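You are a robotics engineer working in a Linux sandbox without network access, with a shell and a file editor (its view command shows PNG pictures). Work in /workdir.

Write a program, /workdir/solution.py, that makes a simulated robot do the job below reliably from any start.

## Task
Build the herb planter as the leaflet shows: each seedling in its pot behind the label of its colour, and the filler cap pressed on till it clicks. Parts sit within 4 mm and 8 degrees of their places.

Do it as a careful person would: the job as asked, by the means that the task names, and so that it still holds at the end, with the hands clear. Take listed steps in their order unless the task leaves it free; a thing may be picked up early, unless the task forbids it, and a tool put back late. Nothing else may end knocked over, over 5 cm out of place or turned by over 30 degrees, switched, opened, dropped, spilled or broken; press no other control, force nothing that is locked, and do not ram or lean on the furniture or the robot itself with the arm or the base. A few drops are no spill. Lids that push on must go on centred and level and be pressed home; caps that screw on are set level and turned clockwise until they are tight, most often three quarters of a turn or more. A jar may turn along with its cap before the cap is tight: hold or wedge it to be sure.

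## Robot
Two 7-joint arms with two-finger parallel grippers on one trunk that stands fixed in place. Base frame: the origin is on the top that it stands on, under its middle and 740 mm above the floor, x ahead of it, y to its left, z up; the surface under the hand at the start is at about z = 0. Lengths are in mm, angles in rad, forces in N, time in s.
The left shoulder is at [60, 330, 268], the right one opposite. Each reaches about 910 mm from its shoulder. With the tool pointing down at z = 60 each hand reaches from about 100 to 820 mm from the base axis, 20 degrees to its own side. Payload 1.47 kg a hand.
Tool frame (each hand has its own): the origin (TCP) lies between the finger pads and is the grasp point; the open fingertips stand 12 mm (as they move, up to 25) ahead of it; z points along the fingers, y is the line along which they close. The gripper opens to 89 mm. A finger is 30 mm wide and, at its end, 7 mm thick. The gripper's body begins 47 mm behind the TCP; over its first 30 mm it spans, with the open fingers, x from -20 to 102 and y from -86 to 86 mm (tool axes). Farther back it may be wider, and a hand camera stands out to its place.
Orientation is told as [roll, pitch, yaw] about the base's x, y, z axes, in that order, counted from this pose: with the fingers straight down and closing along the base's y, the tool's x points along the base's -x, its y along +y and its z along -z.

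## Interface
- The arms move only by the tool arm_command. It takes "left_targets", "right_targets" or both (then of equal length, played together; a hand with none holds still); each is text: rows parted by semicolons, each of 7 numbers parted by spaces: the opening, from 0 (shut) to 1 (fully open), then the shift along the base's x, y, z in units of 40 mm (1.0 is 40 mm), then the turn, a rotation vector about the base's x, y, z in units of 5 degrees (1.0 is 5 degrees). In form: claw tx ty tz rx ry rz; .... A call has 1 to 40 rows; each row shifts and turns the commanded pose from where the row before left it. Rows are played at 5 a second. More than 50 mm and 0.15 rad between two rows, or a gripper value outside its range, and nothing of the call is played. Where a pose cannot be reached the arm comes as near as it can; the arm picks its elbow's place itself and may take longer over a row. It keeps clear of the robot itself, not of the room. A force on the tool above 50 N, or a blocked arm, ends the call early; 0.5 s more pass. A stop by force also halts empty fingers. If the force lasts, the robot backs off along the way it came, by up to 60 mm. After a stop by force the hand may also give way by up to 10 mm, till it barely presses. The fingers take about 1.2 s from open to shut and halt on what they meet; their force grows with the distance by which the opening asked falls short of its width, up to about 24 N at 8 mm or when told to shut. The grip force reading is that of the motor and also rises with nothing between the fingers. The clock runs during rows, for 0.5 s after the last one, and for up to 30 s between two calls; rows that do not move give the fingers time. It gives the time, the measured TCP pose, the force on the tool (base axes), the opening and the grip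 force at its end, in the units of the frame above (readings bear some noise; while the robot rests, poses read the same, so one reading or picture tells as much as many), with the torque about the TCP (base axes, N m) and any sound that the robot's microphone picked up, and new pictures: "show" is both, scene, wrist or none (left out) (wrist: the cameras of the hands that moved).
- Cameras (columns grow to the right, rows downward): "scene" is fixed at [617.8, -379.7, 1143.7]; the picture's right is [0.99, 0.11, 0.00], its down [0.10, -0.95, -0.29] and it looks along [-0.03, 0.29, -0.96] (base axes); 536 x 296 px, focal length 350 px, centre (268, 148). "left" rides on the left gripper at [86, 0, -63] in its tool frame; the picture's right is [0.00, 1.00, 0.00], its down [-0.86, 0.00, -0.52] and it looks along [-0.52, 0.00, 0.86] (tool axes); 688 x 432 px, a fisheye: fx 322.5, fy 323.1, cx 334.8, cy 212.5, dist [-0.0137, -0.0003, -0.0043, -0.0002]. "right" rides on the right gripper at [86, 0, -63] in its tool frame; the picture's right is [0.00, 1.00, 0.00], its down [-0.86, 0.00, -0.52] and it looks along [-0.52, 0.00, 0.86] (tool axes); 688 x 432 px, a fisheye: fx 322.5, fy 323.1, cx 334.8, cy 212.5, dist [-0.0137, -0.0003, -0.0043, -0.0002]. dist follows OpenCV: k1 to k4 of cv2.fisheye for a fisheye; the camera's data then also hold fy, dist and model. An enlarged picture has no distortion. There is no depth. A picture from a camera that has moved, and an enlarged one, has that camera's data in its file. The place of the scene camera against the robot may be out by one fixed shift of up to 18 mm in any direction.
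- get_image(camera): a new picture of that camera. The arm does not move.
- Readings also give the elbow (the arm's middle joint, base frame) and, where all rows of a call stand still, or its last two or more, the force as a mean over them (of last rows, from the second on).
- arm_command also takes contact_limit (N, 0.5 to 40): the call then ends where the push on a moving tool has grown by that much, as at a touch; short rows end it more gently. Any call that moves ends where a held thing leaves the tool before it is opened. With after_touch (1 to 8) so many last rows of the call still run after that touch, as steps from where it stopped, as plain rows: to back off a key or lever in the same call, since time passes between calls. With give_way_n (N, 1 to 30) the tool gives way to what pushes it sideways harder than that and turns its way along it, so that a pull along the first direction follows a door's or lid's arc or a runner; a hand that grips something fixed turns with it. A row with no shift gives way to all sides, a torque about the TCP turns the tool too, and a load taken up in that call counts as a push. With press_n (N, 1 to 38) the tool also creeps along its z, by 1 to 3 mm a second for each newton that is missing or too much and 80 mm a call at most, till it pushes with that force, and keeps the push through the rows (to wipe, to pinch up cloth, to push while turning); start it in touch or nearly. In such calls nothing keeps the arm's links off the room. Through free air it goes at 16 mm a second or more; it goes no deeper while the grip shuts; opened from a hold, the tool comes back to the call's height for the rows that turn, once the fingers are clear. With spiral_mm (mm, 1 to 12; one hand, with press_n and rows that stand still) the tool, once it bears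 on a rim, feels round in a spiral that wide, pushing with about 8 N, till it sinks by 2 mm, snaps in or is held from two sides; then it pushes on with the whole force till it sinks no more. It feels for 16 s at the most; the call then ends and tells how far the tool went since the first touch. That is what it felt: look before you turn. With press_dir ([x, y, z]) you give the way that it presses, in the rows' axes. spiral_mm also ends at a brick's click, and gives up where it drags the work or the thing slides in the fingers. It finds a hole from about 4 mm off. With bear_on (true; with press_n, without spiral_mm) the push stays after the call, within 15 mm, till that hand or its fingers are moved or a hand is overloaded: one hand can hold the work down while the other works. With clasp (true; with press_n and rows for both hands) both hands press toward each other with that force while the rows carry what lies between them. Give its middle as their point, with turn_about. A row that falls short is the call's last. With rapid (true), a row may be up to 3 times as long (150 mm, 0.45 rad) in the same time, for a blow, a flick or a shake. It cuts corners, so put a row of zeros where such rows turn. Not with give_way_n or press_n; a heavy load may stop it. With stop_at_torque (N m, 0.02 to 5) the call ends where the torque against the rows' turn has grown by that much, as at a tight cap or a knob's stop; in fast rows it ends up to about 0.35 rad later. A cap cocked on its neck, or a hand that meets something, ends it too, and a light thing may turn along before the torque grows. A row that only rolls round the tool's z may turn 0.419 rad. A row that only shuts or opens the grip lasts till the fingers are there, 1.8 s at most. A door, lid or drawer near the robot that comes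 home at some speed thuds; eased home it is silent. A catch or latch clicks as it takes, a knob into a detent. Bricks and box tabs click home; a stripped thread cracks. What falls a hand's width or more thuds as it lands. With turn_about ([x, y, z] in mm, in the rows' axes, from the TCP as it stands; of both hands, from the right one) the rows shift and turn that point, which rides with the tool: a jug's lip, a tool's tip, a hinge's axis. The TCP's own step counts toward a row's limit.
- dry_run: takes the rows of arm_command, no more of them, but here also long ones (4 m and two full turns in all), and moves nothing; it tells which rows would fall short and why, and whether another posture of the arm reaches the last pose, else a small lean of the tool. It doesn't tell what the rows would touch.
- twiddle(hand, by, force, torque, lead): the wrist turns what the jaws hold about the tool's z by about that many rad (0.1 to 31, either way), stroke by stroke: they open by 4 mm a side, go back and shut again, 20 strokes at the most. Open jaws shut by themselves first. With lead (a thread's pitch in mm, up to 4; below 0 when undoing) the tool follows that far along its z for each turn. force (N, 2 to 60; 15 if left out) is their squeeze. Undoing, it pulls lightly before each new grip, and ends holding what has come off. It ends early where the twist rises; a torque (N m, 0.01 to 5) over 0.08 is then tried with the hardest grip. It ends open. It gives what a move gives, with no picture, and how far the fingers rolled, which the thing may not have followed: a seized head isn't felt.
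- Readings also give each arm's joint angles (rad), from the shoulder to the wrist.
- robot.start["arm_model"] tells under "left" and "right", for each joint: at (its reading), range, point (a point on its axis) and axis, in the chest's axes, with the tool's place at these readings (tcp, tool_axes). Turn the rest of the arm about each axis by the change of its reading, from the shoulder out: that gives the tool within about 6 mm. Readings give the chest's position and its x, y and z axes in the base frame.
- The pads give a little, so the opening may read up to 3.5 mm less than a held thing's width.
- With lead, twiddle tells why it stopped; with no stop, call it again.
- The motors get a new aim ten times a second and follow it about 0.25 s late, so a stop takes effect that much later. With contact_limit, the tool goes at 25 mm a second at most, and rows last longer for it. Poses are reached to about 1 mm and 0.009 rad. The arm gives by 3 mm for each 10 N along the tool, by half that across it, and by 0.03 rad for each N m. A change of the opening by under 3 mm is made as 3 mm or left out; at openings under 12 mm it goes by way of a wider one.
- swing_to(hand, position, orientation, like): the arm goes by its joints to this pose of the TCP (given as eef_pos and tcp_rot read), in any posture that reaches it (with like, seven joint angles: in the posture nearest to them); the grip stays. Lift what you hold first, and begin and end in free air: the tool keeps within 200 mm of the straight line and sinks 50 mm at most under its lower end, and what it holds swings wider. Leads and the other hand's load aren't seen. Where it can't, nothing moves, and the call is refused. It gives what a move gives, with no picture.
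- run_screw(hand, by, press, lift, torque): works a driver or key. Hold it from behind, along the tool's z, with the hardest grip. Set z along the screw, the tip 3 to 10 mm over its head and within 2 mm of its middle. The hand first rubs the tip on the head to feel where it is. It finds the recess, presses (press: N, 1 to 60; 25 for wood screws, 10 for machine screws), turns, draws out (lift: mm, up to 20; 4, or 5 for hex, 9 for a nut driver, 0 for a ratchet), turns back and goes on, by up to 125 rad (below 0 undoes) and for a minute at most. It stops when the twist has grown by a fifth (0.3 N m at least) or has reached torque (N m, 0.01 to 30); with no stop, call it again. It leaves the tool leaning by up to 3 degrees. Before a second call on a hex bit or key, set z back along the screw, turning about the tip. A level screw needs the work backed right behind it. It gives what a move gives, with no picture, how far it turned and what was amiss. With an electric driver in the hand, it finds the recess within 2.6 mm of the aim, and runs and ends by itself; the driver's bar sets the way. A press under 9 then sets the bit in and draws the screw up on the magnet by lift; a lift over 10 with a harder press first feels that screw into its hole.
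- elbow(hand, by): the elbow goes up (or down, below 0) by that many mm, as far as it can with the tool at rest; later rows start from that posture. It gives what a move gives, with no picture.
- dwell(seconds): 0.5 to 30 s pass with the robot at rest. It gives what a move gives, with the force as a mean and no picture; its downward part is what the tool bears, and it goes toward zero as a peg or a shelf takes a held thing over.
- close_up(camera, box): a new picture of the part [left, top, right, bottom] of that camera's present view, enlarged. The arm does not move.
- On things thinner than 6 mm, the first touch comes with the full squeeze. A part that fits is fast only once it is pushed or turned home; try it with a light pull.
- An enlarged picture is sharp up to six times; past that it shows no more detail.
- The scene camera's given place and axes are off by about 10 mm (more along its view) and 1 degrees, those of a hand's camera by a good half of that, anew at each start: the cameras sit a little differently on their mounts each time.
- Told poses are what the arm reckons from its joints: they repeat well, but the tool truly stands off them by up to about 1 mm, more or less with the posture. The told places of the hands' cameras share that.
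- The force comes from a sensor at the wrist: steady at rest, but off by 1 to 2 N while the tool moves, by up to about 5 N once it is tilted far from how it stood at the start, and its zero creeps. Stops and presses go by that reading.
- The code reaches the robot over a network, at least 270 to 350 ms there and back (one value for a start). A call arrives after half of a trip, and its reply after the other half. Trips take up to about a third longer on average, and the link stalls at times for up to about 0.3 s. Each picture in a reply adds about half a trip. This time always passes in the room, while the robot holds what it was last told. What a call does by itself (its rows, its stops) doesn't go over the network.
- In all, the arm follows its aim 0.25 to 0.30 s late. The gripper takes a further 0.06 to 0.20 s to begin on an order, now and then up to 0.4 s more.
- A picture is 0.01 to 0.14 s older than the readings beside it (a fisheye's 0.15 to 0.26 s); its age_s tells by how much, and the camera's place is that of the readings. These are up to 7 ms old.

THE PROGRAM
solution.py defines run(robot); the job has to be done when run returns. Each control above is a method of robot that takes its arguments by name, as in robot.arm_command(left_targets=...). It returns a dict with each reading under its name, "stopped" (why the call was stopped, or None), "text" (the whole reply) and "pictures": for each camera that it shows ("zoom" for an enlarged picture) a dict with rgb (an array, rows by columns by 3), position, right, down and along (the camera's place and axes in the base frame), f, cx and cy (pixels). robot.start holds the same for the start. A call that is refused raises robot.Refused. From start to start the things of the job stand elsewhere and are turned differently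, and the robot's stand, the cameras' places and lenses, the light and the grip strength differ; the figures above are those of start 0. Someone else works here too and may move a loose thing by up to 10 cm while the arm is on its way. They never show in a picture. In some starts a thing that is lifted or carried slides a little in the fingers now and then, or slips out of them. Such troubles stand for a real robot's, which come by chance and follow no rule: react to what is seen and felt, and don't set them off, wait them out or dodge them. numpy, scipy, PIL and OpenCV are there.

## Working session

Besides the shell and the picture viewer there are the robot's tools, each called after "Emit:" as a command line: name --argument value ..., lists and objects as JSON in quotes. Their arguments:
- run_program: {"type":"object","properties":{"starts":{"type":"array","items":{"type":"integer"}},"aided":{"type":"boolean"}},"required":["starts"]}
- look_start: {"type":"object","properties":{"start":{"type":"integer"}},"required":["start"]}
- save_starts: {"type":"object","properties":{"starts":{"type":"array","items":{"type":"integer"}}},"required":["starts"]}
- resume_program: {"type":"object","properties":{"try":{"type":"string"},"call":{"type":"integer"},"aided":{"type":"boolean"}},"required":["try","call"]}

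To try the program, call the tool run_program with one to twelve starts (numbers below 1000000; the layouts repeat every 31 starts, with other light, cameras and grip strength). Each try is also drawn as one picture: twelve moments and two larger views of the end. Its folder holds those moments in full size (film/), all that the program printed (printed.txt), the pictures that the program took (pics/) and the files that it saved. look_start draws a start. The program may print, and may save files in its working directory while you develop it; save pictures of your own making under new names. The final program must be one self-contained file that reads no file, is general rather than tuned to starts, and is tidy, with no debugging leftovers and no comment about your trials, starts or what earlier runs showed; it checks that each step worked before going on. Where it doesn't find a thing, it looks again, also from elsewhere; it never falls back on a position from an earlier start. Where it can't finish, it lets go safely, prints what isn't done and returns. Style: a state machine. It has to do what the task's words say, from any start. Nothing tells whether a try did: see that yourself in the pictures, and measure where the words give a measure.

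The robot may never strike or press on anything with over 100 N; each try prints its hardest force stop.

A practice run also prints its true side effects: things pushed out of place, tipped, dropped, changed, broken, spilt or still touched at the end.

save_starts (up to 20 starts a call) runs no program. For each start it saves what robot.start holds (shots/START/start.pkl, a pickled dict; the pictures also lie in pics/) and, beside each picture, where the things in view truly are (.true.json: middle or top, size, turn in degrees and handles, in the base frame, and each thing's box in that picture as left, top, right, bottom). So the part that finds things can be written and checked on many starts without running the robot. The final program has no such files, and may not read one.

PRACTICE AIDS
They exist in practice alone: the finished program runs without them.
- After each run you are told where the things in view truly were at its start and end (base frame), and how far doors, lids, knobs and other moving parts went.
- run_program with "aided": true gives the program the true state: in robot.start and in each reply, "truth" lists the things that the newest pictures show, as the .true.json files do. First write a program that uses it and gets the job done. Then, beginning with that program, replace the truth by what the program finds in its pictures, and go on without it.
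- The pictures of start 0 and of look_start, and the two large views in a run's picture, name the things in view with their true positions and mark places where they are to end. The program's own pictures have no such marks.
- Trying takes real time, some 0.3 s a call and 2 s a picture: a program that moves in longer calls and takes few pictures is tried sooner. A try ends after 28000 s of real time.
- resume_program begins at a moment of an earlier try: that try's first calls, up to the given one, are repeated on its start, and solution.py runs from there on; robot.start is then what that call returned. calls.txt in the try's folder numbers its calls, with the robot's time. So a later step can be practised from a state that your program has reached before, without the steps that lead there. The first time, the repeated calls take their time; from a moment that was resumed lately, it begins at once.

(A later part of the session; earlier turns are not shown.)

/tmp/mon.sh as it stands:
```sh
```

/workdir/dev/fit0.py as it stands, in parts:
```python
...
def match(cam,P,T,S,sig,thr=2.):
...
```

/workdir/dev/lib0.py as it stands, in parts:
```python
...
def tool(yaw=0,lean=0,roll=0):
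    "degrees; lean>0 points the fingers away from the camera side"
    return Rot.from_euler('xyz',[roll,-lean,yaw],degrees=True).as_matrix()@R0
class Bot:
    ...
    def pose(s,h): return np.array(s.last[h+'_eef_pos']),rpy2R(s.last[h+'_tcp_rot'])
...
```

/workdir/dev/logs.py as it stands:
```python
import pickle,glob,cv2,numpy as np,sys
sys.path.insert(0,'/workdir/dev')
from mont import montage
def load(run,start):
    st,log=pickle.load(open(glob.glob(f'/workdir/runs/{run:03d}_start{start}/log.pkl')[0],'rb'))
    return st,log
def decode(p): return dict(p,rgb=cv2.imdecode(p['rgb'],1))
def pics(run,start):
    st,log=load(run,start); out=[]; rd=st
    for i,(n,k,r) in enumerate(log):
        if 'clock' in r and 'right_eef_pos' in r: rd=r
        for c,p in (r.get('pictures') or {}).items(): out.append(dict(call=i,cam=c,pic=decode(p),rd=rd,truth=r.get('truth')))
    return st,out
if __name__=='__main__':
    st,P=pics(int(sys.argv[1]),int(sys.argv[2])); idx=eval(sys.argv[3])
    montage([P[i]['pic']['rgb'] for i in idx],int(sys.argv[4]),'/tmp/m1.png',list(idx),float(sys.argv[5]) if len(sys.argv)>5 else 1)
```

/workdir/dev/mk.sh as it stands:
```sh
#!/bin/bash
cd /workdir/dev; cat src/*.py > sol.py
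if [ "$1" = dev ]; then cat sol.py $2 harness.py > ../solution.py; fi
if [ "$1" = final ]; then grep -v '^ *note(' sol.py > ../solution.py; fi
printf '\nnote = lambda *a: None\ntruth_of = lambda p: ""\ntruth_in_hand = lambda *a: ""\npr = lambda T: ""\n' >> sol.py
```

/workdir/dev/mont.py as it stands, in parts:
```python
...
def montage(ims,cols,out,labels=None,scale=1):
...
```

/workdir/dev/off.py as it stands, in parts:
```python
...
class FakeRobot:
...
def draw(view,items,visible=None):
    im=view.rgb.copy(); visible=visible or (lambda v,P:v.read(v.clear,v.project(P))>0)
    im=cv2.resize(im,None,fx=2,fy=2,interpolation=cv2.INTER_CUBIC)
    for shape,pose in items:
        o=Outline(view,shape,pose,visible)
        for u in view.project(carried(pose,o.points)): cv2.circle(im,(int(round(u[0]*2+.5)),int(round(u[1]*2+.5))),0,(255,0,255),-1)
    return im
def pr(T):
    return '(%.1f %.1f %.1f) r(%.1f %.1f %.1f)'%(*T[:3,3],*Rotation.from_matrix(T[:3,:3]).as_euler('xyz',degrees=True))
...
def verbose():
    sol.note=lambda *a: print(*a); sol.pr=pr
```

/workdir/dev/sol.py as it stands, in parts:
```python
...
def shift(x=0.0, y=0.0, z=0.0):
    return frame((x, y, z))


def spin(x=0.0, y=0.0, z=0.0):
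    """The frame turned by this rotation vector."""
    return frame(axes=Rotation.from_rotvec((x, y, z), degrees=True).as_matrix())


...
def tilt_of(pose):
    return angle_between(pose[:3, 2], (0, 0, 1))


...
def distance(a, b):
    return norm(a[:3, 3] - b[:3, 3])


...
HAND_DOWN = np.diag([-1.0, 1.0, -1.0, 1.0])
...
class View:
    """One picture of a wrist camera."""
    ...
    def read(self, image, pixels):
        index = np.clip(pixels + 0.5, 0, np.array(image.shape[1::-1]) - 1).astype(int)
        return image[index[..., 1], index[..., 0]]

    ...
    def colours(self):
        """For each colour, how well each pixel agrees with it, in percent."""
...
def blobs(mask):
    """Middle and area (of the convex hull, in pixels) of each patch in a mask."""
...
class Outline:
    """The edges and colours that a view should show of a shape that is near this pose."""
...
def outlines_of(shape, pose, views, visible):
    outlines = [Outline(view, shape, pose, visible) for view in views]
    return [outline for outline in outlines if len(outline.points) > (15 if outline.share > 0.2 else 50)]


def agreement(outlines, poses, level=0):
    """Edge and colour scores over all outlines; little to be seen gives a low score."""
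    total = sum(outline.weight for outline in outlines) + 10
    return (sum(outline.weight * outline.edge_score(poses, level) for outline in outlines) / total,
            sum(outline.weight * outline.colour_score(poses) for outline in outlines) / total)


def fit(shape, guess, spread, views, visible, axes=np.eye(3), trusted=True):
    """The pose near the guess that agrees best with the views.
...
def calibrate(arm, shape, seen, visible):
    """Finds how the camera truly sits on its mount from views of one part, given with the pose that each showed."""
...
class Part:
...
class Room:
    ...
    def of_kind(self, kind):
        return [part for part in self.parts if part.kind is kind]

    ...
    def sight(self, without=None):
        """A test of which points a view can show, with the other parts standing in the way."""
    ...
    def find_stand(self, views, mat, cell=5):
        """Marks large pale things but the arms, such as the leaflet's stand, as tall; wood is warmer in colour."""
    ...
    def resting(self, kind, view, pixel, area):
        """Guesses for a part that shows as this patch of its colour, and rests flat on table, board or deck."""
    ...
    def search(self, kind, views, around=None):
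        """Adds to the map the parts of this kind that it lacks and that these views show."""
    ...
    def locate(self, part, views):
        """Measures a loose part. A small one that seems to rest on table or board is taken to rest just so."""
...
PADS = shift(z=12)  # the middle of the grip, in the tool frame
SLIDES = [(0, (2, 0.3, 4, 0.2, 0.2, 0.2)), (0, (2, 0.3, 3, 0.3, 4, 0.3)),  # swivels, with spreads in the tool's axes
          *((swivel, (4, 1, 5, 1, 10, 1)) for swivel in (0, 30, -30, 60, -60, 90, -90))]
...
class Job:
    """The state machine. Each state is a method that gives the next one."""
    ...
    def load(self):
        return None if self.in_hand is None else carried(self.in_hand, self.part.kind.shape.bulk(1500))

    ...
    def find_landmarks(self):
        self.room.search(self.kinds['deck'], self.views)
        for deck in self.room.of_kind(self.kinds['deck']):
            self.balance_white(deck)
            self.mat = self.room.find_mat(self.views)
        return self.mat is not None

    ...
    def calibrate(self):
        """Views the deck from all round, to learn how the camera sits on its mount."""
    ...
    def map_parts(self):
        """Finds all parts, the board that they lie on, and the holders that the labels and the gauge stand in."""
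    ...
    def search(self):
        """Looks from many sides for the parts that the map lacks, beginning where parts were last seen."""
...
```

View /tmp/m1.png

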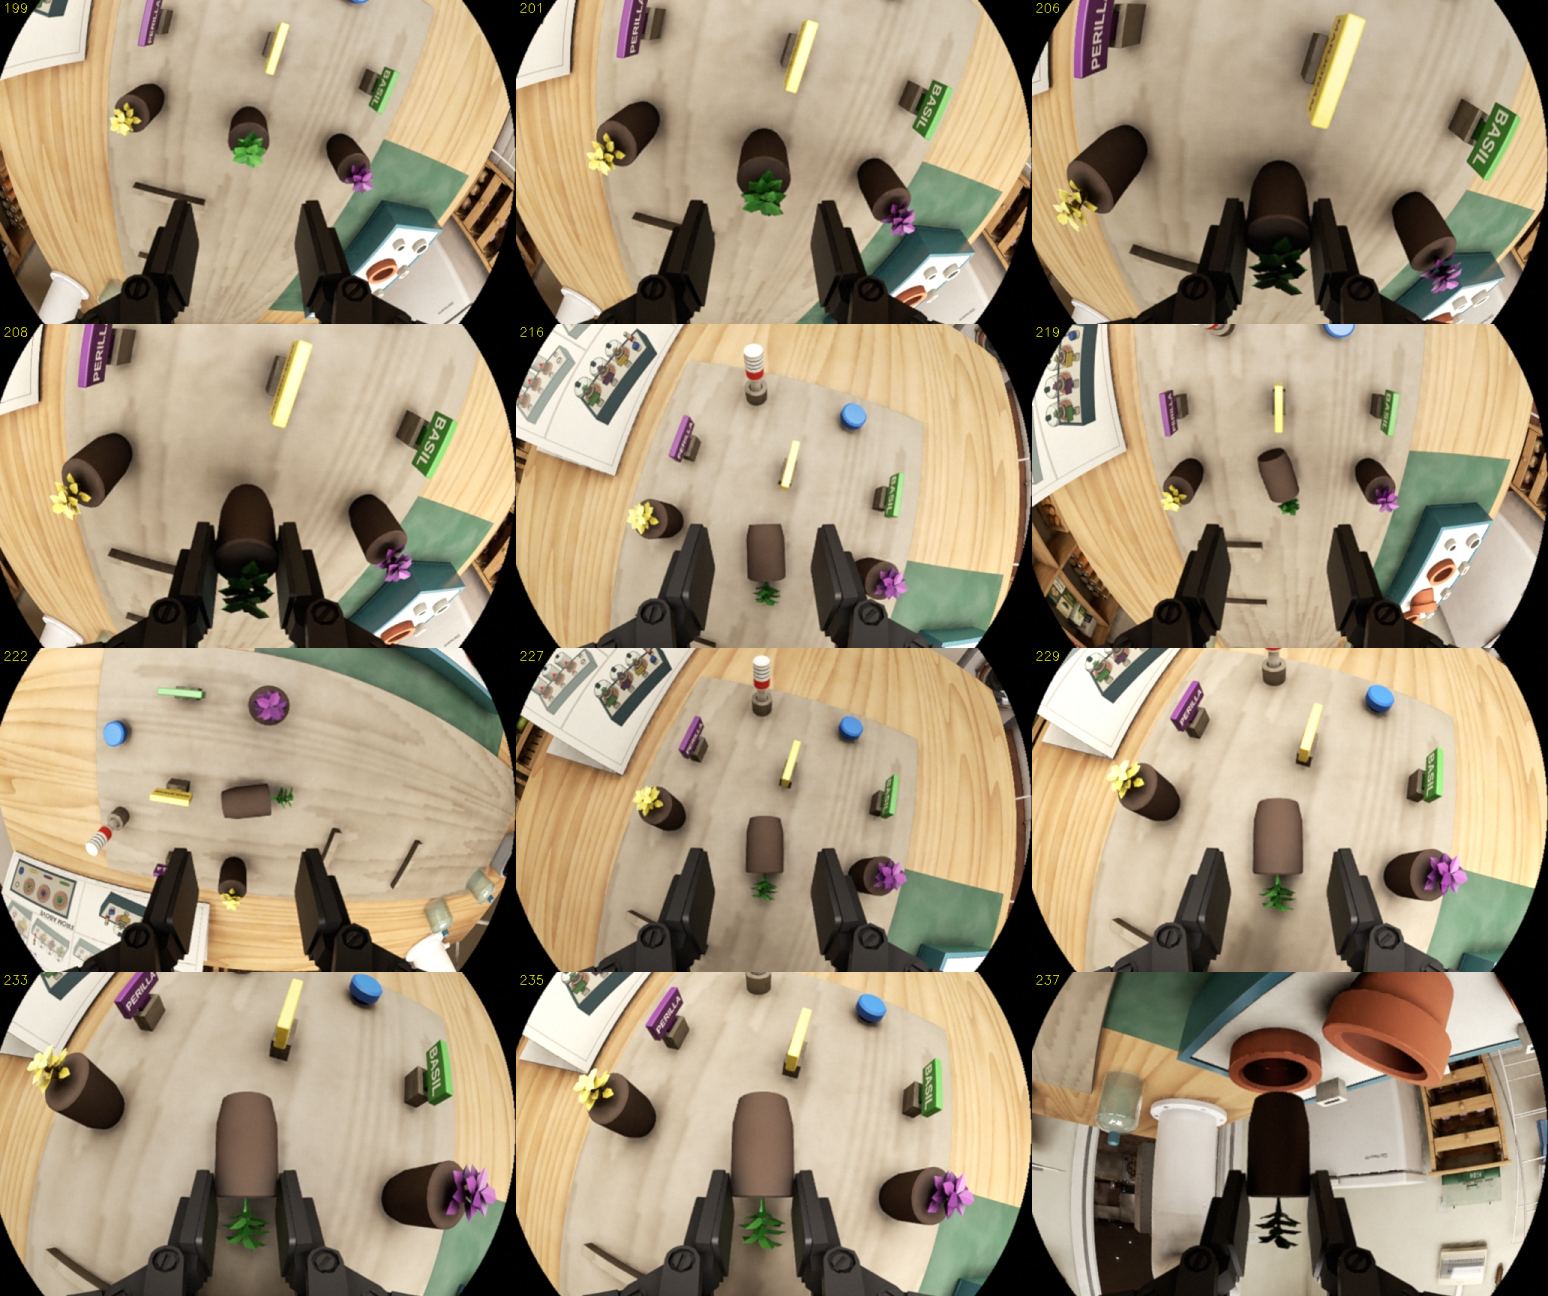

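```bash
cd /workdir/dev; head -12 ../runs/037_start60/printed.txt | cut -c1-200; cat > rp.py <<'E'
"""offline replay helpers for final-build runs (pictures only)"""
from off import *
import json,glob,os
from PIL import Image
def picture(run,i):
    f='/workdir/runs/%s/pics/%03d_right.json'%(run,i); p=json.load(open(f)); p['rgb']=np.array(Image.open(f[:-4]+'png').convert('RGB')); return p
def numbers(run): return [int(os.path.basename(f)[:3]) for f in sorted(glob.glob(f'/workdir/runs/{run}/pics/*_right.json'))]
def job_of(run,mapped=True):
    """job calibrated (and mapped) from the run's first pictures"""
    st=pickle.load(open('/workdir/shots/49/start.pkl','rb')); j=Job(FakeRobot(st)); cache=f'/tmp/rp_{run}.pkl'
    if os.path.exists(cache):
        j.arm.mount_error,j.arm.white_balance,j.mat,j.room.fixed,P=pickle.load(open(cache,'rb')); j.room.parts=[Part(j.kinds[n],*r) for n,*r in P]; return j
    V=[View(j.arm,picture(run,i)) for i in numbers(run)[1:12]]
    j.views=V[:6]; j.find_landmarks(); j.room.find_stand(j.views,j.mat); j.views=V; j.look_around=lambda *a: iter(V[6:]); j.calibrate(); j.map_parts(); del j.look_around
    pickle.dump((j.arm.mount_error,j.arm.white_balance,j.mat,j.room.fixed,[(p.kind.name,p.pose,p.score) for p in j.room.parts]),open(cache,'wb')); return j
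def view(j,run,i,opening,load=None):
    v=View(j.arm,picture(run,i),load); v.opening=opening; return v
E
cat > t52.py <<'E'
from rp import *
run='035_start60'; j=job_of(run); k=j.kinds['green seedling']; part=j.room.of_kind(k)[0]
V=[view(j,run,i,48) for i in (199,201)]; part.pose=j.room.locate(part,V).pose; print(pr(part.pose))
v=view(j,run,206,29.5); ih=inv(v.tool)@part.pose; sq=np.diag([1,29.5/32,1,1])@ih
m=fit(k.shape,v.tool@sq,(.6,.5,.5,.4,.4,.4),[v],beside_fingers,v.tool[:3,:3]); shown=inv(v.tool)@m.pose; print('held',m.edges,m.colours)
v=view(j,run,208,29.5); e=v.tool@shown; print('still',agreement(outlines_of(k.shape,e,[v],beside_fingers),e))
ims=[draw(v,[(k.shape,e)])[200:,400:950]]
for sw,sp in SLIDES:
    g=v.tool@PADS@spin(y=sw)@inv(PADS)@shown; m=fit(k.shape,g,sp,[v],beside_fingers,v.tool[:3,:3])
    print(sw,'E%.2f C%.2f'%(m.edges,m.colours),m.good,round(distance(m.pose@inv(shown)@PADS,v.tool@PADS),1),pr(inv(v.tool)@m.pose@inv(shown)))
    ims.append(draw(v,[(k.shape,m.pose)])[200:,400:950])
montage(ims,5,'/tmp/m1.png',list(range(len(ims))),0.55)
E
python3 t52.py
```

```text
start [472.7, -263.3, 104.9] [-0.6, 0.0, -1.2] None
    [([426.0, -279.0, 52.0], 0, 0.0), ([401.0, -265.0, 42.0], 0, -45.0), ([331.0, -265.0, 42.0], 0, 0.0), ([471.0, -265.0, 73.0], 1, 0.0)]
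    [([426.0, -279.0, 52.0], 0, 0.0), ([401.0, -265.0, 42.0], 0, -45.0), ([331.0, -265.0, 42.0], 0, 0.0), ([471.0, -265.0, 73.0], 1, 0.0)]
    [([426.0, -279.0, 52.0], 0, 0.0), ([401.0, -265.0, 42.0], 0, -45.0), ([331.0, -265.0, 42.0], 0, 0.0), ([471.0, -265.0, 73.0], 1, 0.0)]
78 [472.3, -263.5, 77.7] [-0.3, 0.3, -0.7] None
    [([426.0, -279.0, 52.0], 0, 0.0), ([401.0, -265.0, 42.0], 0, -46.0), ([331.0, -265.0, 42.0], 0, 0.0), ([470.0, -265.0, 46.0], 1, 0.0)]
    [([426.0, -279.0, 52.0], 0, 0.0), ([401.0, -265.0, 42.0], 0, -46.0), ([331.0, -265.0, 42.0], 0, 0.0), ([470.0, -265.0, 46.0], 1, 0.0)]
    [([426.0, -279.0, 52.0], 0, 0.0), ([401.0, -265.0, 42.0], 0, -46.0), ([331.0, -265.0, 42.0], 0, 0.0), ([470.0, -265.0, 46.0], 1, 0.0)]
74 [472.6, -263.3, 74.4] [-0.3, -0.2, 0.2] None
    [([426.0, -279.0, 52.0], 0, 0.0), ([401.0, -265.0, 42.0], 0, -46.0), ([331.0, -265.0, 42.0], 0, 0.0), ([471.0, -265.0, 42.0], 1, 0.0)]
    [([426.0, -279.0, 52.0], 0, 0.0), ([401.0, -265.0, 42.0], 0, -46.0), ([331.0, -265.0, 42.0], 0, 0.0), ([471.0, -265.0, 42.0], 1, 0.0)]
    [([426.0, -279.0, 52.0], 0, 0.0), ([401.0, -265.0, 42.0], 0, -46.0), ([331.0, -265.0, 42.0], 0, 0.0), ([471.0, -265.0, 42.0], 1, 0.0)]
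(620.7 -23.1 9.3) r(0.0 -0.0 -0.0)
held 0.8216585991847852 0.42321916747746596
still (np.float64(0.7163327289821158), np.float64(0.44747003664561763))
0 E0.78 C0.47 True 1.8 (-1.2 0.1 1.3) r(0.1 0.1 0.0)
0 E0.80 C0.47 True 2.4 (-1.7 0.1 1.8) r(0.1 0.5 0.0)
0 E0.80 C0.48 True 2.7 (-1.9 0.2 2.0) r(0.2 0.6 0.0)
30 E0.80 C0.47 True 2.5 (-1.8 0.2 1.8) r(0.2 0.6 0.0)
-30 E0.81 C0.47 True 2.9 (-2.1 0.2 2.2) r(0.2 0.7 0.0)
60 E0.17 C0.39 False 7.4 (-16.5 -0.3 7.9) r(0.1 54.1 -0.0)
-60 E0.44 C0.36 True 3.4 (5.3 0.5 -0.3) r(-0.0 -37.5 -0.0)
90 E0.13 C0.31 False 4.9 (-15.8 -0.4 6.4) r(-0.1 74.4 -0.1)
-90 E0.46 C0.21 False 2.3 (11.6 0.7 4.9) r(1.1 -64.9 -0.4)
```

View /tmp/m1.png

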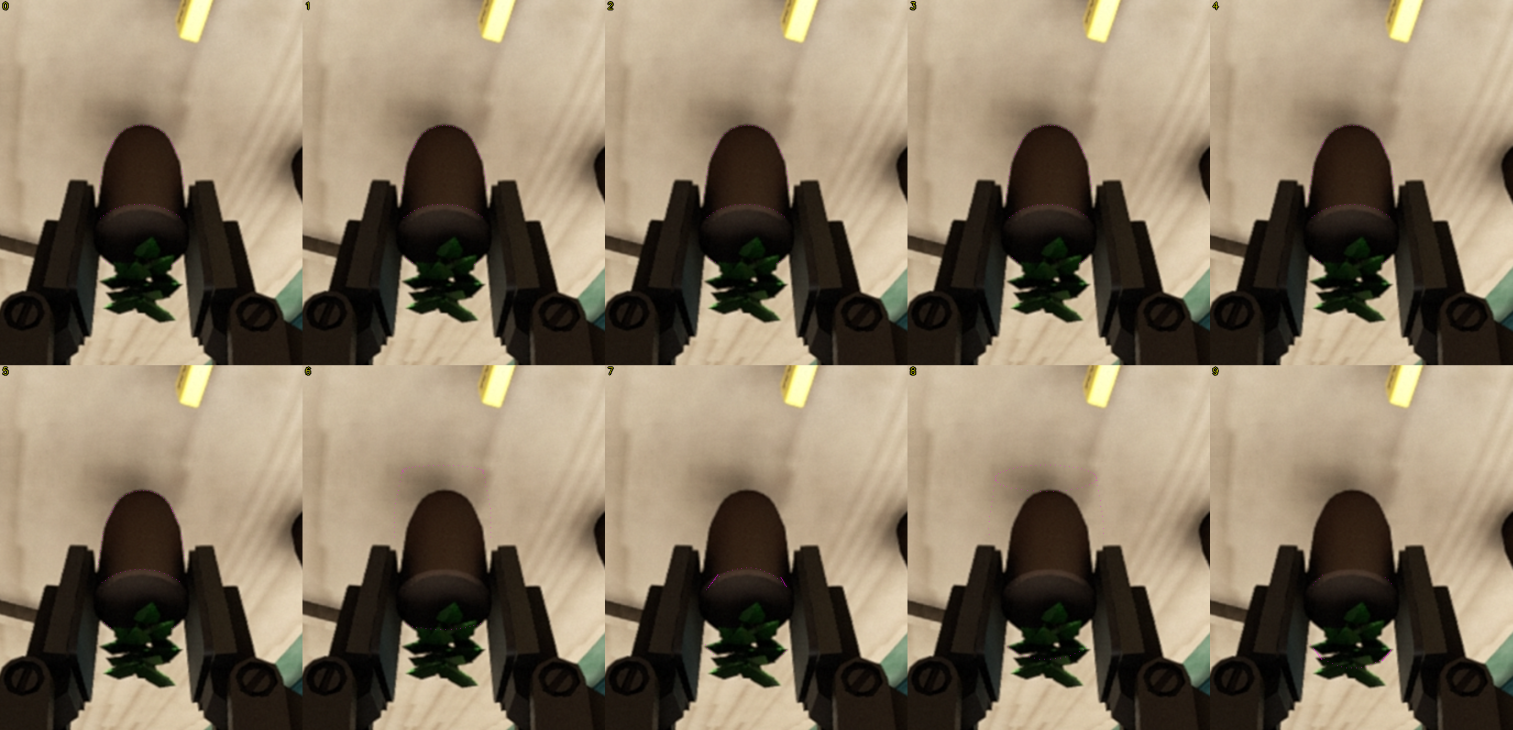

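```bash
cd /workdir/dev; cat > /tmp/x.py <<'E'
_choose = Job.choose
def choose(self): return self.leave if self.steps[5].part or self.steps[5].tries > 1 else _choose(self)
Job.choose = choose
E
./mk.sh dev /tmp/x.py; nohup bash /tmp/mon.sh > /tmp/mon.log 2>&1 &
```

```text
(no output)
```

Emit:
run_program --starts '[56,60]' --aided true

```text
start 56: the program ran to its end; ended at 440 s after 215 calls; force stops 0; side effects: none; picture: runs/038_start56/film.png
truly, at the start (base frame, mm): glazed trough middle [430.0, -96.0, 35.0], turned 0.0 degrees; planter deck middle [430.0, 41.0, 32.0], turned 0.0 degrees; clay herb pot middle [225.0, 71.0, 30.0], turned 0.0 degrees; sweet basil seedling middle [638.0, -27.0, 44.0], turned -7.0 degrees; sweet basil label middle [692.0, -119.0, 31.0], turned 0.0 degrees; herb cloche middle [125.0, 186.0, 30.0], turned 134.0 degrees; clay herb pot middle [225.0, -24.0, 30.0], turned 0.0 degrees; red perilla seedling middle [620.0, -119.0, 44.0], turned 0.0 degrees; red perilla label middle [692.0, 71.0, 31.0], turned 0.0 degrees; herb cloche middle [38.0, 139.0, 44.0], turned 176.0 degrees; clay herb pot middle [225.0, -119.0, 30.0], turned 0.0 degrees; golden marjoram seedling middle [620.0, 71.0, 44.0], turned 0.0 degrees; golden marjoram label middle [692.0, -24.0, 31.0], turned 0.0 degrees; herb cloche middle [158.0, -218.0, 40.0], turned -20.0 degrees; water gauge middle [765.0, 26.0, 48.0], turned 0.0 degrees; filler cap middle [751.0, -69.0, 20.0], turned 71.0 degrees
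truly, at the end (base frame, mm): glazed trough middle [434.0, -279.0, 25.0], turned 0.0 degrees; planter deck middle [435.0, -279.0, 52.0], turned 0.0 degrees; clay herb pot middle [341.0, -266.0, 42.0], turned 0.0 degrees; sweet basil seedling middle [341.0, -265.0, 60.0], turned -6.0 degrees; sweet basil label middle [692.0, -119.0, 31.0], turned 0.0 degrees; herb cloche middle [125.0, 186.0, 30.0], turned 134.0 degrees; clay herb pot middle [411.0, -266.0, 42.0], turned 0.0 degrees; red perilla seedling middle [620.0, -119.0, 44.0], turned 0.0 degrees; red perilla label middle [692.0, 71.0, 31.0], turned 0.0 degrees; herb cloche middle [38.0, 139.0, 44.0], turned 176.0 degrees; clay herb pot middle [480.0, -265.0, 42.0], turned 0.0 degrees; golden marjoram seedling middle [620.0, 71.0, 44.0], turned 0.0 degrees; golden marjoram label middle [692.0, -24.0, 31.0], turned 0.0 degrees; herb cloche middle [158.0, -218.0, 40.0], turned -20.0 degrees; water gauge middle [765.0, 26.0, 48.0], turned 0.0 degrees; filler cap middle [751.0, -69.0, 20.0], turned 71.0 degrees
Not done: purple seedling, yellow seedling, cloche, cloche, cloche, green label, purple label, yellow label, gauge, cap, the cap's click
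calls 215 clock 439.8 cpu 82 MB 326 limits [(-1, -1), (-1, -1), (-1, -1)]

start 60: the program ran to its end; ended at 319 s after 171 calls; force stops 0; side effects: none; picture: runs/038_start60/film.png
truly, at the start (base frame, mm): glazed trough middle [430.0, -96.0, 35.0], turned 0.0 degrees; planter deck middle [430.0, 41.0, 32.0], turned 0.0 degrees; clay herb pot middle [225.0, 71.0, 30.0], turned 0.0 degrees; sweet basil seedling middle [620.0, -24.0, 44.0], turned 0.0 degrees; sweet basil label middle [692.0, -119.0, 31.0], turned 0.0 degrees; herb cloche middle [196.0, 154.0, 45.0], turned 88.0 degrees; clay herb pot middle [225.0, -24.0, 30.0], turned 0.0 degrees; red perilla seedling middle [620.0, -119.0, 44.0], turned 0.0 degrees; red perilla label middle [692.0, 71.0, 31.0], turned 0.0 degrees; herb cloche middle [103.0, 73.0, 50.0], turned 82.0 degrees; clay herb pot middle [225.0, -119.0, 30.0], turned 0.0 degrees; golden marjoram seedling middle [620.0, 71.0, 44.0], turned 0.0 degrees; golden marjoram label middle [692.0, -24.0, 31.0], turned 0.0 degrees; herb cloche middle [119.0, -211.0, 40.0], turned -53.0 degrees; water gauge middle [765.0, 26.0, 48.0], turned 0.0 degrees; filler cap middle [765.0, -74.0, 20.0], turned 0.0 degrees
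truly, at the end (base frame, mm): glazed trough middle [430.0, -278.0, 25.0], turned 0.0 degrees; planter deck middle [430.0, -278.0, 52.0], turned 1.0 degrees; clay herb pot middle [335.0, -265.0, 42.0], turned 1.0 degrees; sweet basil seedling middle [336.0, -265.0, 60.0], turned 4.0 degrees; sweet basil label middle [692.0, -119.0, 31.0], turned 0.0 degrees; herb cloche middle [196.0, 154.0, 45.0], turned 88.0 degrees; clay herb pot middle [405.0, -265.0, 42.0], turned 0.0 degrees; red perilla seedling middle [620.0, -119.0, 44.0], turned 0.0 degrees; red perilla label middle [692.0, 71.0, 31.0], turned 0.0 degrees; herb cloche middle [103.0, 73.0, 50.0], turned 82.0 degrees; clay herb pot middle [475.0, -264.0, 42.0], turned 1.0 degrees; golden marjoram seedling middle [620.0, 71.0, 44.0], turned 0.0 degrees; golden marjoram label middle [692.0, -24.0, 31.0], turned 0.0 degrees; herb cloche middle [119.0, -211.0, 40.0], turned -53.0 degrees; water gauge middle [765.0, 26.0, 48.0], turned 0.0 degrees; filler cap middle [765.0, -74.0, 20.0], turned 0.0 degrees
Not done: purple seedling, yellow seedling, cloche, cloche, cloche, green label, purple label, yellow label, gauge, cap, the cap's click
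calls 171 clock 318.8 cpu 43 MB 300 limits [(-1, -1), (-1, -1), (-1, -1)]
```

```bash
cd /workdir/dev; ./mk.sh final; tail -3 /tmp/mon.log; for s in 56 60; do grep -n "plan green seedling" -A45 ../runs/038_start$s/trace.txt | cut -c1-190 | grep -v "> " | head -32; echo; done
```

```text
03:07:58 used 624 avail 3359 load 0.10 296 16 15 15 4 4 3 3 
03:08:08 used 381 avail 3603 load 0.09 16 15 15 4 3 3 3 2 
03:08:18 used 374 avail 3609 load 0.07 16 15 15 4 3 3 3 2 
223:[195  400s p62] plan green seedling [638. -26.  44.] cost 0.4 w 32 take (638.2 -25.9 69.0) r(0.0 0.5 -150.0) leave (341.2 -265.3 84.4) r(0.1 -0.3 -149.7) 135
225-[197  405s p63] free (638.6 -26.1 9.8) r(-0.0 0.3 0.0) 0.83 flat [(10, np.float64(0.83))]
226-[197  405s p63] look (638.6 -26.2 9.6) r(-0.0 0.0 0.0) E0.81 C0.89 truth [638.0, -27.0, 44.0] yaw -7.0 tilt 0
227-[199  408s p64] free (638.4 -26.3 9.8) r(0.1 0.0 0.0) 0.84 flat [(10, np.float64(0.83))]
228-[199  408s p64] look (638.2 -26.4 9.6) r(0.0 0.0 0.0) E0.82 C0.85 truth [638.0, -27.0, 44.0] yaw -7.0 tilt 0
229-[199  408s p64] free (638.4 -26.3 9.8) r(-0.0 0.1 0.0) 0.84 flat [(10, np.float64(0.83))]
230-[199  408s p64] both (638.4 -26.3 9.6) r(-0.0 0.0 0.0)
232-[201  413s p64] descend 44.6 left -0.4 F [0.7 0.1 0.8]  None
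233-[202  416s p64] shut 30.8 4.8 F [0.6 0.  1. ] off [-0.29 -0.19 -0.44]
234-[203  416s p65] held (-0.8 0.0 -0.3) r(0.2 -0.0 -0.0) E0.75 C0.40 TRUE-est [-0.7  0.1 -0.4] tilt 0/0
236-[205  418s p66] feel 29.5 1.1 
237-[205  418s p66] still E0.67 C0.35
238-[205  418s p66] in hand best E0.67 C0.35 (-0.0 -0.0 -0.0) r(0.0 0.0 -0.0) TRUE-est [-1.2  0.  -0.3] tilt 0/0 
241-[207  423s p67] feel 29.5 1.4 
242-[207  423s p67] still E0.51 C0.57
243-[207  423s p67] in hand best E0.51 C0.57 (-0.0 -0.0 -0.0) r(-0.0 0.0 -0.0) TRUE-est [-0.9  0.2 -0.2] tilt 0/0 
244-[207  423s p67] planter (435.9 -278.8 41.8) r(-0.0 0.2 0.3) E0.89 C0.94
245-[207  423s p67] miss [ 0.68 -0.21 -8.77] askew 0.2
246-[209  425s p68] feel 29.5 0.9 
247-[209  425s p68] still E0.57 C0.56
248-[209  425s p68] in hand best E0.57 C0.56 (0.0 0.0 0.0) r(0.0 0.0 -0.0) TRUE-est [-0.2 -0.5 -0.7] tilt 0/0 
249-[209  425s p68] planter (436.0 -278.9 41.8) r(-0.0 0.1 0.3) E0.88 C0.92
250-[209  425s p68] miss [-0.02  0.75 -0.32] askew 0.2
252-[211  432s p68] descend 39.6 left 0.5 F [-1.2  0.2  4.7]  None
253-[211  432s p68] insert (0, 0) early 1.8 short 2.3
256-[214  437s p69] planter (435.7 -278.8 41.8) r(0.1 0.3 0.3) E0.84 C0.94
257-[214  437s p69] check green seedling (0.3 1.3 0.1) r(0.5 -0.2 -0.0) off 1.1 E0.62 C0.88 truth [341.0, -265.0, 60.0] yaw -6.0 tilt 0
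260-[215  440s p69] Not done: purple seedling, yellow seedling, cloche, cloche, cloche, green label, purple label, yellow label, gauge, cap, the cap's click
261-[215  440s p69] calls 215 clock 439.8 cpu 82 MB 326 limits [(-1, -1), (-1, -1), (-1, -1)]

202:[151  281s p46] plan green seedling [621. -22.  44.] cost 0.6 w 32 take (620.7 -22.4 68.4) r(-0.0 0.2 -135.0) leave (335.0 -265.2 83.6) r(-0.1 0.3 -134.5) 149
204-[153  286s p47] free (620.7 -22.6 9.8) r(0.2 -0.1 -0.0) 0.84 flat [(10, np.float64(0.83))]
205-[153  286s p47] look (620.5 -22.9 9.6) r(0.0 -0.0 -0.0) E0.82 C0.86 truth [620.0, -24.0, 44.0] yaw 0.0 tilt 0
206-[155  288s p48] free (620.9 -22.7 9.8) r(0.2 -0.2 -0.0) 0.87 flat [(9, np.float64(0.85))]
207-[155  288s p48] look (620.5 -23.0 9.4) r(0.0 -0.0 -0.0) E0.84 C0.88 truth [620.0, -24.0, 44.0] yaw 0.0 tilt 0
208-[155  288s p48] free (620.9 -22.6 9.8) r(0.2 -0.2 -0.0) 0.87 flat [(9, np.float64(0.85))]
209-[155  288s p48] both (620.5 -23.0 9.4) r(0.0 -0.0 -0.0)
211-[157  294s p48] descend 45.6 left -1.1 F [-0.3  0.2 -0.3]  None
212-[158  296s p48] shut 29.6 2.2 F [-0.2  0.5  0. ] off [ 0.12 -0.58 -0.45]
213-[159  296s p49] held (0.2 0.0 0.0) r(0.3 -0.4 -0.0) E0.84 C0.51 TRUE-est [-0.9  0.5 -0.6] tilt 0/0
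215-[161  298s p50] feel 29.6 1.4 
216-[161  298s p50] still E0.82 C0.51
217-[161  298s p50] in hand best E0.82 C0.51 (-0.0 0.0 0.0) r(0.0 0.0 -0.0) TRUE-est [-0.5 -0.4 -0.9] tilt 0/0 
220-[163  303s p51] feel 29.6 1.5 
221-[163  303s p51] still E0.68 C0.69
222-[163  303s p51] in hand best E0.68 C0.69 (-0.0 -0.0 0.0) r(-0.0 0.0 -0.0) TRUE-est [-0.7  0.4 -1.2] tilt 1/0 
223-[163  303s p51] planter (430.4 -277.6 41.2) r(0.1 -0.0 0.4) E0.84 C0.93
224-[163  303s p51] miss [ 0.82 -0.74 -8.6 ] askew 0.3
225-[165  305s p52] feel 29.6 1.1 
226-[165  305s p52] still E0.73 C0.64
227-[165  305s p52] in hand best E0.73 C0.64 (-0.0 -0.0 0.0) r(-0.0 0.0 -0.0) TRUE-est [-0.4  0.5 -1. ] tilt 1/0 
228-[165  305s p52] planter (430.6 -277.6 41.4) r(0.1 -0.1 0.3) E0.86 C0.96
229-[165  305s p52] miss [0.23 0.43 0.38] askew 0.3
231-[167  312s p52] descend 38.5 left 1.0 F [-0.3  0.2 -0.8]  None
232-[167  312s p52] insert (0, 0) early 2.5 short 3.5
235-[170  316s p53] planter (430.4 -277.7 41.0) r(0.1 -0.1 0.5) E0.87 C0.91
236-[170  316s p53] check green seedling (1.1 0.7 -0.0) r(0.2 -0.2 -0.0) off 1.1 E0.66 C0.88 truth [336.0, -265.0, 60.0] yaw 4.0 tilt 0
239-[171  319s p53] Not done: purple seedling, yellow seedling, cloche, cloche, cloche, green label, purple label, yellow label, gauge, cap, the cap's click
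240-[171  319s p53] calls 171 clock 318.8 cpu 43 MB 300 limits [(-1, -1), (-1, -1), (-1, -1)]
```

```bash
cd /workdir/dev; sed -n 172,184p ../runs/035_start60/calls.txt | tr '\n' ';'; cat > t52.py <<'E'
from rp import *
run='035_start60'; j=job_of(run); k=j.kinds['green seedling']; part=j.room.of_kind(k)[0]
V=[view(j,run,i,48) for i in (199,201)]; part.pose=j.room.locate(part,V).pose; print(pr(part.pose))
rng=np.random.default_rng(1)
for w in (29,29.5,30,30.8,31.5):
  for t in range(3):
    v=view(j,run,206,w); ih=shift(*rng.normal(0,.5,3))@inv(v.tool)@part.pose; sq=np.diag([1,w/32,1,1])@ih
    m=fit(k.shape,v.tool@sq,(.6,.5,.5,.4,.4,.4),[v],beside_fingers,v.tool[:3,:3]); shown=inv(v.tool)@m.pose
    v=view(j,run,208,29.5); e=v.tool@shown; o=Outline(v,k.shape,e,beside_fingers)
    print(w,'held %.2f %.2f'%(m.edges,m.colours),'still',np.round(agreement(outlines_of(k.shape,e,[v],beside_fingers),e),2),len(o.points),round(o.share,2))
for i in (199,201,206,208,216): print(i,pr(view(j,run,i,30).tool@HAND_DOWN))
E
python3 t52.py; python3 - <<'E'
import json,glob
for f in sorted(glob.glob('/workdir/runs/035_start56/pics/*_right.json'))[55:80]:
    p=json.load(open(f)); print(f[-14:-11],[round(x) for x in p['position']],end='; ')
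E
```

```text
172 325.5 s get_image;173 327.3 s arm_command;174 327.6 s get_image;175 330.3 s arm_command;176 333.2 s arm_command;177 334.5 s arm_command;178 339.7 s arm_command;179 341.4 s arm_command;180 343.4 s arm_command;181 343.7 s get_image;182 344.5 s dry_run;183 348.0 s arm_command;184 348.3 s get_image;(620.7 -23.1 9.3) r(0.0 -0.0 -0.0)
29 held 0.77 0.41 still [0.76 0.45] 88 0.64
29 held 0.75 0.42 still [0.78 0.47] 88 0.64
29 held 0.75 0.42 still [0.78 0.46] 88 0.64
29.5 held 0.82 0.42 still [0.72 0.45] 84 0.61
29.5 held 0.83 0.42 still [0.71 0.45] 84 0.61
29.5 held 0.83 0.42 still [0.69 0.44] 84 0.61
30 held 0.85 0.44 still [0.63 0.44] 82 0.6
30 held 0.85 0.43 still [0.65 0.45] 83 0.61
30 held 0.85 0.43 still [0.64 0.44] 82 0.6
30.8 held 0.79 0.44 still [0.55 0.44] 79 0.58
30.8 held 0.76 0.43 still [0.51 0.44] 79 0.58
30.8 held 0.79 0.44 still [0.55 0.45] 79 0.58
31.5 held 0.66 0.41 still [0.46 0.44] 75 0.55
31.5 held 0.65 0.40 still [0.46 0.43] 74 0.54
31.5 held 0.66 0.41 still [0.47 0.44] 74 0.54
199 (620.6 -22.0 162.9) r(-0.1 -0.1 -164.5)
201 (620.9 -22.6 113.6) r(-0.0 0.3 -165.1)
206 (620.6 -23.2 67.5) r(-0.2 -0.2 -165.1)
208 (620.6 -22.9 93.5) r(-0.2 -0.2 -165.1)
216 (616.5 -22.8 133.4) r(-0.6 41.3 -165.3)
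206 [473, -204, 207]; 210 [295, -50, 196]; 212 [294, -49, 133]; 216 [296, -50, 111]; 218 [295, -50, 137]; 221 [554, -194, 162]; 224 [552, -194, 153]; 229 [552, -194, 191]; 232 [713, 18, 228]; 234 [713, 16, 177]; 239 [713, 16, 131]; 241 [713, 16, 158]; 243 [418, -222, 198]; 251 [216, 100, 241]; 254 [346, 72, 241]; 257 [243, -29, 250]; 262 [233, 41, 239]; 264 [233, 45, 188]; 268 [231, 44, 146]; 270 [231, 44, 171]; 273 [375, -148, 121]; 275 [373, -150, 112]; 280 [374, -149, 144]; 283 [704, -141, 227]; 285 [704, -140, 176]; 
```

```bash
cd /workdir/dev; cat > t53.py <<'E'
import pickle,glob,numpy as np,re,os
for f in sorted(glob.glob('/workdir/runs/0[23]*/log.pkl')):
    try: st,log=pickle.load(open(f,'rb'))
    except Exception: continue
    if not any(l[2].get('truth') for l in log[:40]): continue
    tr=open(f.replace('log.pkl','trace.txt')).read().split('\n')
    last=None; n=0
    for i,(name,k,r) in enumerate(log):
        if not (r.get('pictures') and r.get('truth')): continue
        P=[t for t in r['truth'] if 'pot' in t['name'] and abs(t['centre'][2]-42)<3 and t['centre'][1]<-200]
        last=last or []
        ch=[]
        for t in P:
            for u in last:
                if np.linalg.norm(np.subtract(t['centre'],u[0]['centre']))<6:
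                    d=abs((t['yaw']-u[0]['yaw']+180)%360-180)
                    if d>=5: ch.append((int(t['centre'][0]),int(d),u[1]))
            last=[u for u in last if np.linalg.norm(np.subtract(t['centre'],u[0]['centre']))>=6]+[(t,i)]
        if ch:
            a=max(c[2] for c in ch)
            L=[l for l in tr if (m:=re.match(r'\[\s*(\d+)',l)) and a<int(m[1])<=i+1 and ('descend' in l or 'check ' in l[14:24] or 'press ' in l)]
            print(f[14:27],i,[c[:2] for c in ch],' | '.join(re.sub(r'\[.*?\] ','',l,1)[:62] for l in L[:3]))
E
python3 t53.py 2>&1 | cut -c1-230 | head -50; python3 - <<'E'
import pickle
st,log=pickle.load(open('/workdir/runs/038_start60/log.pkl','rb'))
print([k for k in next(l for l in log if l[0]=='get_image')[2]])
E
```

```text
['stopped', 'text', 'taken', 'truth', 'pictures']
```

```bash
cd /workdir/dev; sed -i "s#0\[23\]\*/log.pkl#0*/log.pkl#; s#^    tr=open.*#    print(f[14:27],len(log),end='; '); tr=open(f.replace('log.pkl','trace.txt')).read().split('\\\\n') if os.path.exists(f.replace('log.pkl','trace.txt')) else []#" t53.py; python3 t53.py 2>&1 | cut -c1-900 | tail -40
```

```text
/workdir/dev/t53.py:22: DeprecationWarning: 'count' is passed as positional argument
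  print(f[14:27],i,[c[:2] for c in ch],' | '.join(re.sub(r'\[.*?\] ','',l,1)[:62] for l in L[:3]))
007_start0/lo 36; 007_start14/l 36; 008_start10/l 34; 008_start16/l 34; 008_start2/lo 34; 008_start5/lo 34; 008_start7/lo 34; 008_start8/lo 34; 009_start11/l 220; 009_start7/lo 430; 010_start0/lo 85; 010_start11/l 433; 010_start11/l 239 [(399, 27)] descend 21.8 left 5.1 F [-0.5  0.8  0.8] stopped in row 11 (ri | check (-0.7 0.0 2.3) r(-0.4 -0.5 0.0) E0.60 C0.76 truth [399.0
010_start2/lo 416; 010_start2/lo 245 [(406, 28)] descend 22.1 left 12.5 F [ 0.1  0.3 -0.3] stopped in row 9 (ri | check (3.0 -0.9 1.6) r(0.4 1.1 0.0) E0.63 C0.81 truth [407.0, 
010_start7/lo 537; 010_start7/lo 266 [(413, 27)] descend 20.9 left 5.5 F [-0.5  0.   0.6] stopped in row 11 (ri | check (2.5 -0.7 2.6) r(-0.4 0.5 -0.0) E0.66 C0.81 truth [414.0
010_start7/lo 497 [(409, 27)] 
012_start14/l 556; 013_start0/lo 394; 013_start14/l 418; 013_start7/lo 485; 014_start14/l 479; 015_start1/lo 294; 015_start14/l 463; 015_start3/lo 396; 015_start4/lo 372; 015_start5/lo 600; 015_start6/lo 518; 016_start0/lo 691; 016_start7/lo 279; 017_start0/lo 459; 017_start6/lo 616; 017_start7/lo 702; 017_start7/lo 172 [(410, 11), (341, 10)] descend 33.7 left 2.5 F [-0.2  0.1  0.8] stopped in row 17 (ri | check pot (-0.4 -1.4 -1.1) r(-0.1 0.3 -0.0) off 1.8 E0.80 C0.9
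018_start10/l 618; 018_start12/l 632; 018_start13/l 654; 018_start8/lo 657; 018_start9/lo 818; 020_start8/lo 1131; 021_start8/lo 326; 022_start7/lo 331; 023_start7/lo 166; 026_start20/l 513; 026_start21/l 548; 026_start24/l 403; 026_start25/l 1169; 030_start42/l 432; 031_start42/l 51; 032_start42/l 726; 038_start56/l 215; 038_start60/l 171; 
```

```bash
cd /workdir/dev; cat > t54.py <<'E'
from rp import *
run='035_start55'; j=job_of(run); k=j.kinds['cap']; room=j.room
room.parts=[p for p in room.parts if p.kind.name=='xx']
verbose()
V=[view(j,run,i,89) for i in (435,438,441)]
room.search(k,V,np.array([650,-180,0])); p=room.parts[-1]; print(pr(p.pose),p.score)
vis=room.sight(without=p)
for v in V[:1]:
  for px,area in blobs((v.colours['blue']>50).astype(np.uint8)):
    for g in room.resting(k,v,px,area):
        if tilt_of(g.pose)<10 or tilt_of(g.pose)>170:
            m=fit(k.shape,g.pose,g.spread,V,vis,trusted=False); print(pr(g.pose),'->',pr(m.pose),'E%.2f C%.2f'%(m.edges,m.colours),g.doubt)
W=[view(j,run,i,42) for i in (445,447)]
for w in ([W[0]],[W[1]],W):
    m=room.locate(p,w); print('as found',pr(m.pose),'E%.2f C%.2f'%(m.edges,m.colours))
    q=Part(k,shift(*p.pose[:2,3],19)@spin(y=180)); m=room.locate(q,w); print('flipped',pr(m.pose),'E%.2f C%.2f'%(m.edges,m.colours))
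E
python3 t54.py
```

```text
patch cap [ 686 -204   13] 0.83
patch cap [ 695 -204   37] 0.05
search cap 1 3 [(array([ 687., -205.,    4.]), 0, np.float64(0.79))]
(686.8 -205.4 -5.5) r(-0.0 0.1 -0.0) 0.7918573566521683
(690.6 -204.6 4.8) r(0.0 0.0 0.0) -> (686.8 -205.4 -5.5) r(-0.0 0.1 -0.0) E0.84 C0.68 0.0
(690.6 -204.6 4.8) r(0.0 0.0 0.0) -> (686.7 -205.4 -5.5) r(-0.2 0.6 -0.0) E0.84 C0.68 0.03
(688.9 -204.8 23.7) r(180.0 0.0 180.0) -> (686.9 -205.4 18.9) r(179.8 -0.5 -180.0) E0.78 C0.73 0.05
free (688.7 -207.2 -1.0) r(-0.2 -1.0 0.0) 0.78 flat [(0, np.float64(0.63))]
as found (688.7 -207.2 -1.0) r(-0.2 -1.0 0.0) E0.81 C0.70
free (686.6 -205.4 18.8) r(-179.9 0.5 -180.0) 0.78 flat [(19, np.float64(0.8))]
flipped (686.7 -205.4 18.7) r(-180.0 0.0 -180.0) E0.77 C0.87
free (689.0 -208.2 -0.4) r(0.8 1.4 0.0) 0.8 flat [(-1, np.float64(0.64))]
as found (689.0 -208.2 -0.4) r(0.8 1.4 0.0) E0.80 C0.81
free (687.2 -206.1 19.9) r(179.7 -0.5 -180.0) 0.77 flat [(19, np.float64(0.77))]
flipped (686.7 -205.6 18.9) r(-180.0 -0.0 180.0) E0.73 C0.86
free (689.1 -208.1 -0.9) r(0.3 0.6 0.0) 0.79 flat [(-1, np.float64(0.61))]
as found (689.1 -208.1 -0.9) r(0.3 0.6 0.0) E0.80 C0.78
free (686.8 -205.6 19.1) r(-179.9 -0.0 -180.0) 0.8 flat [(19, np.float64(0.8))]
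flipped (686.7 -205.5 18.9) r(-180.0 -0.0 -180.0) E0.77 C0.89
```

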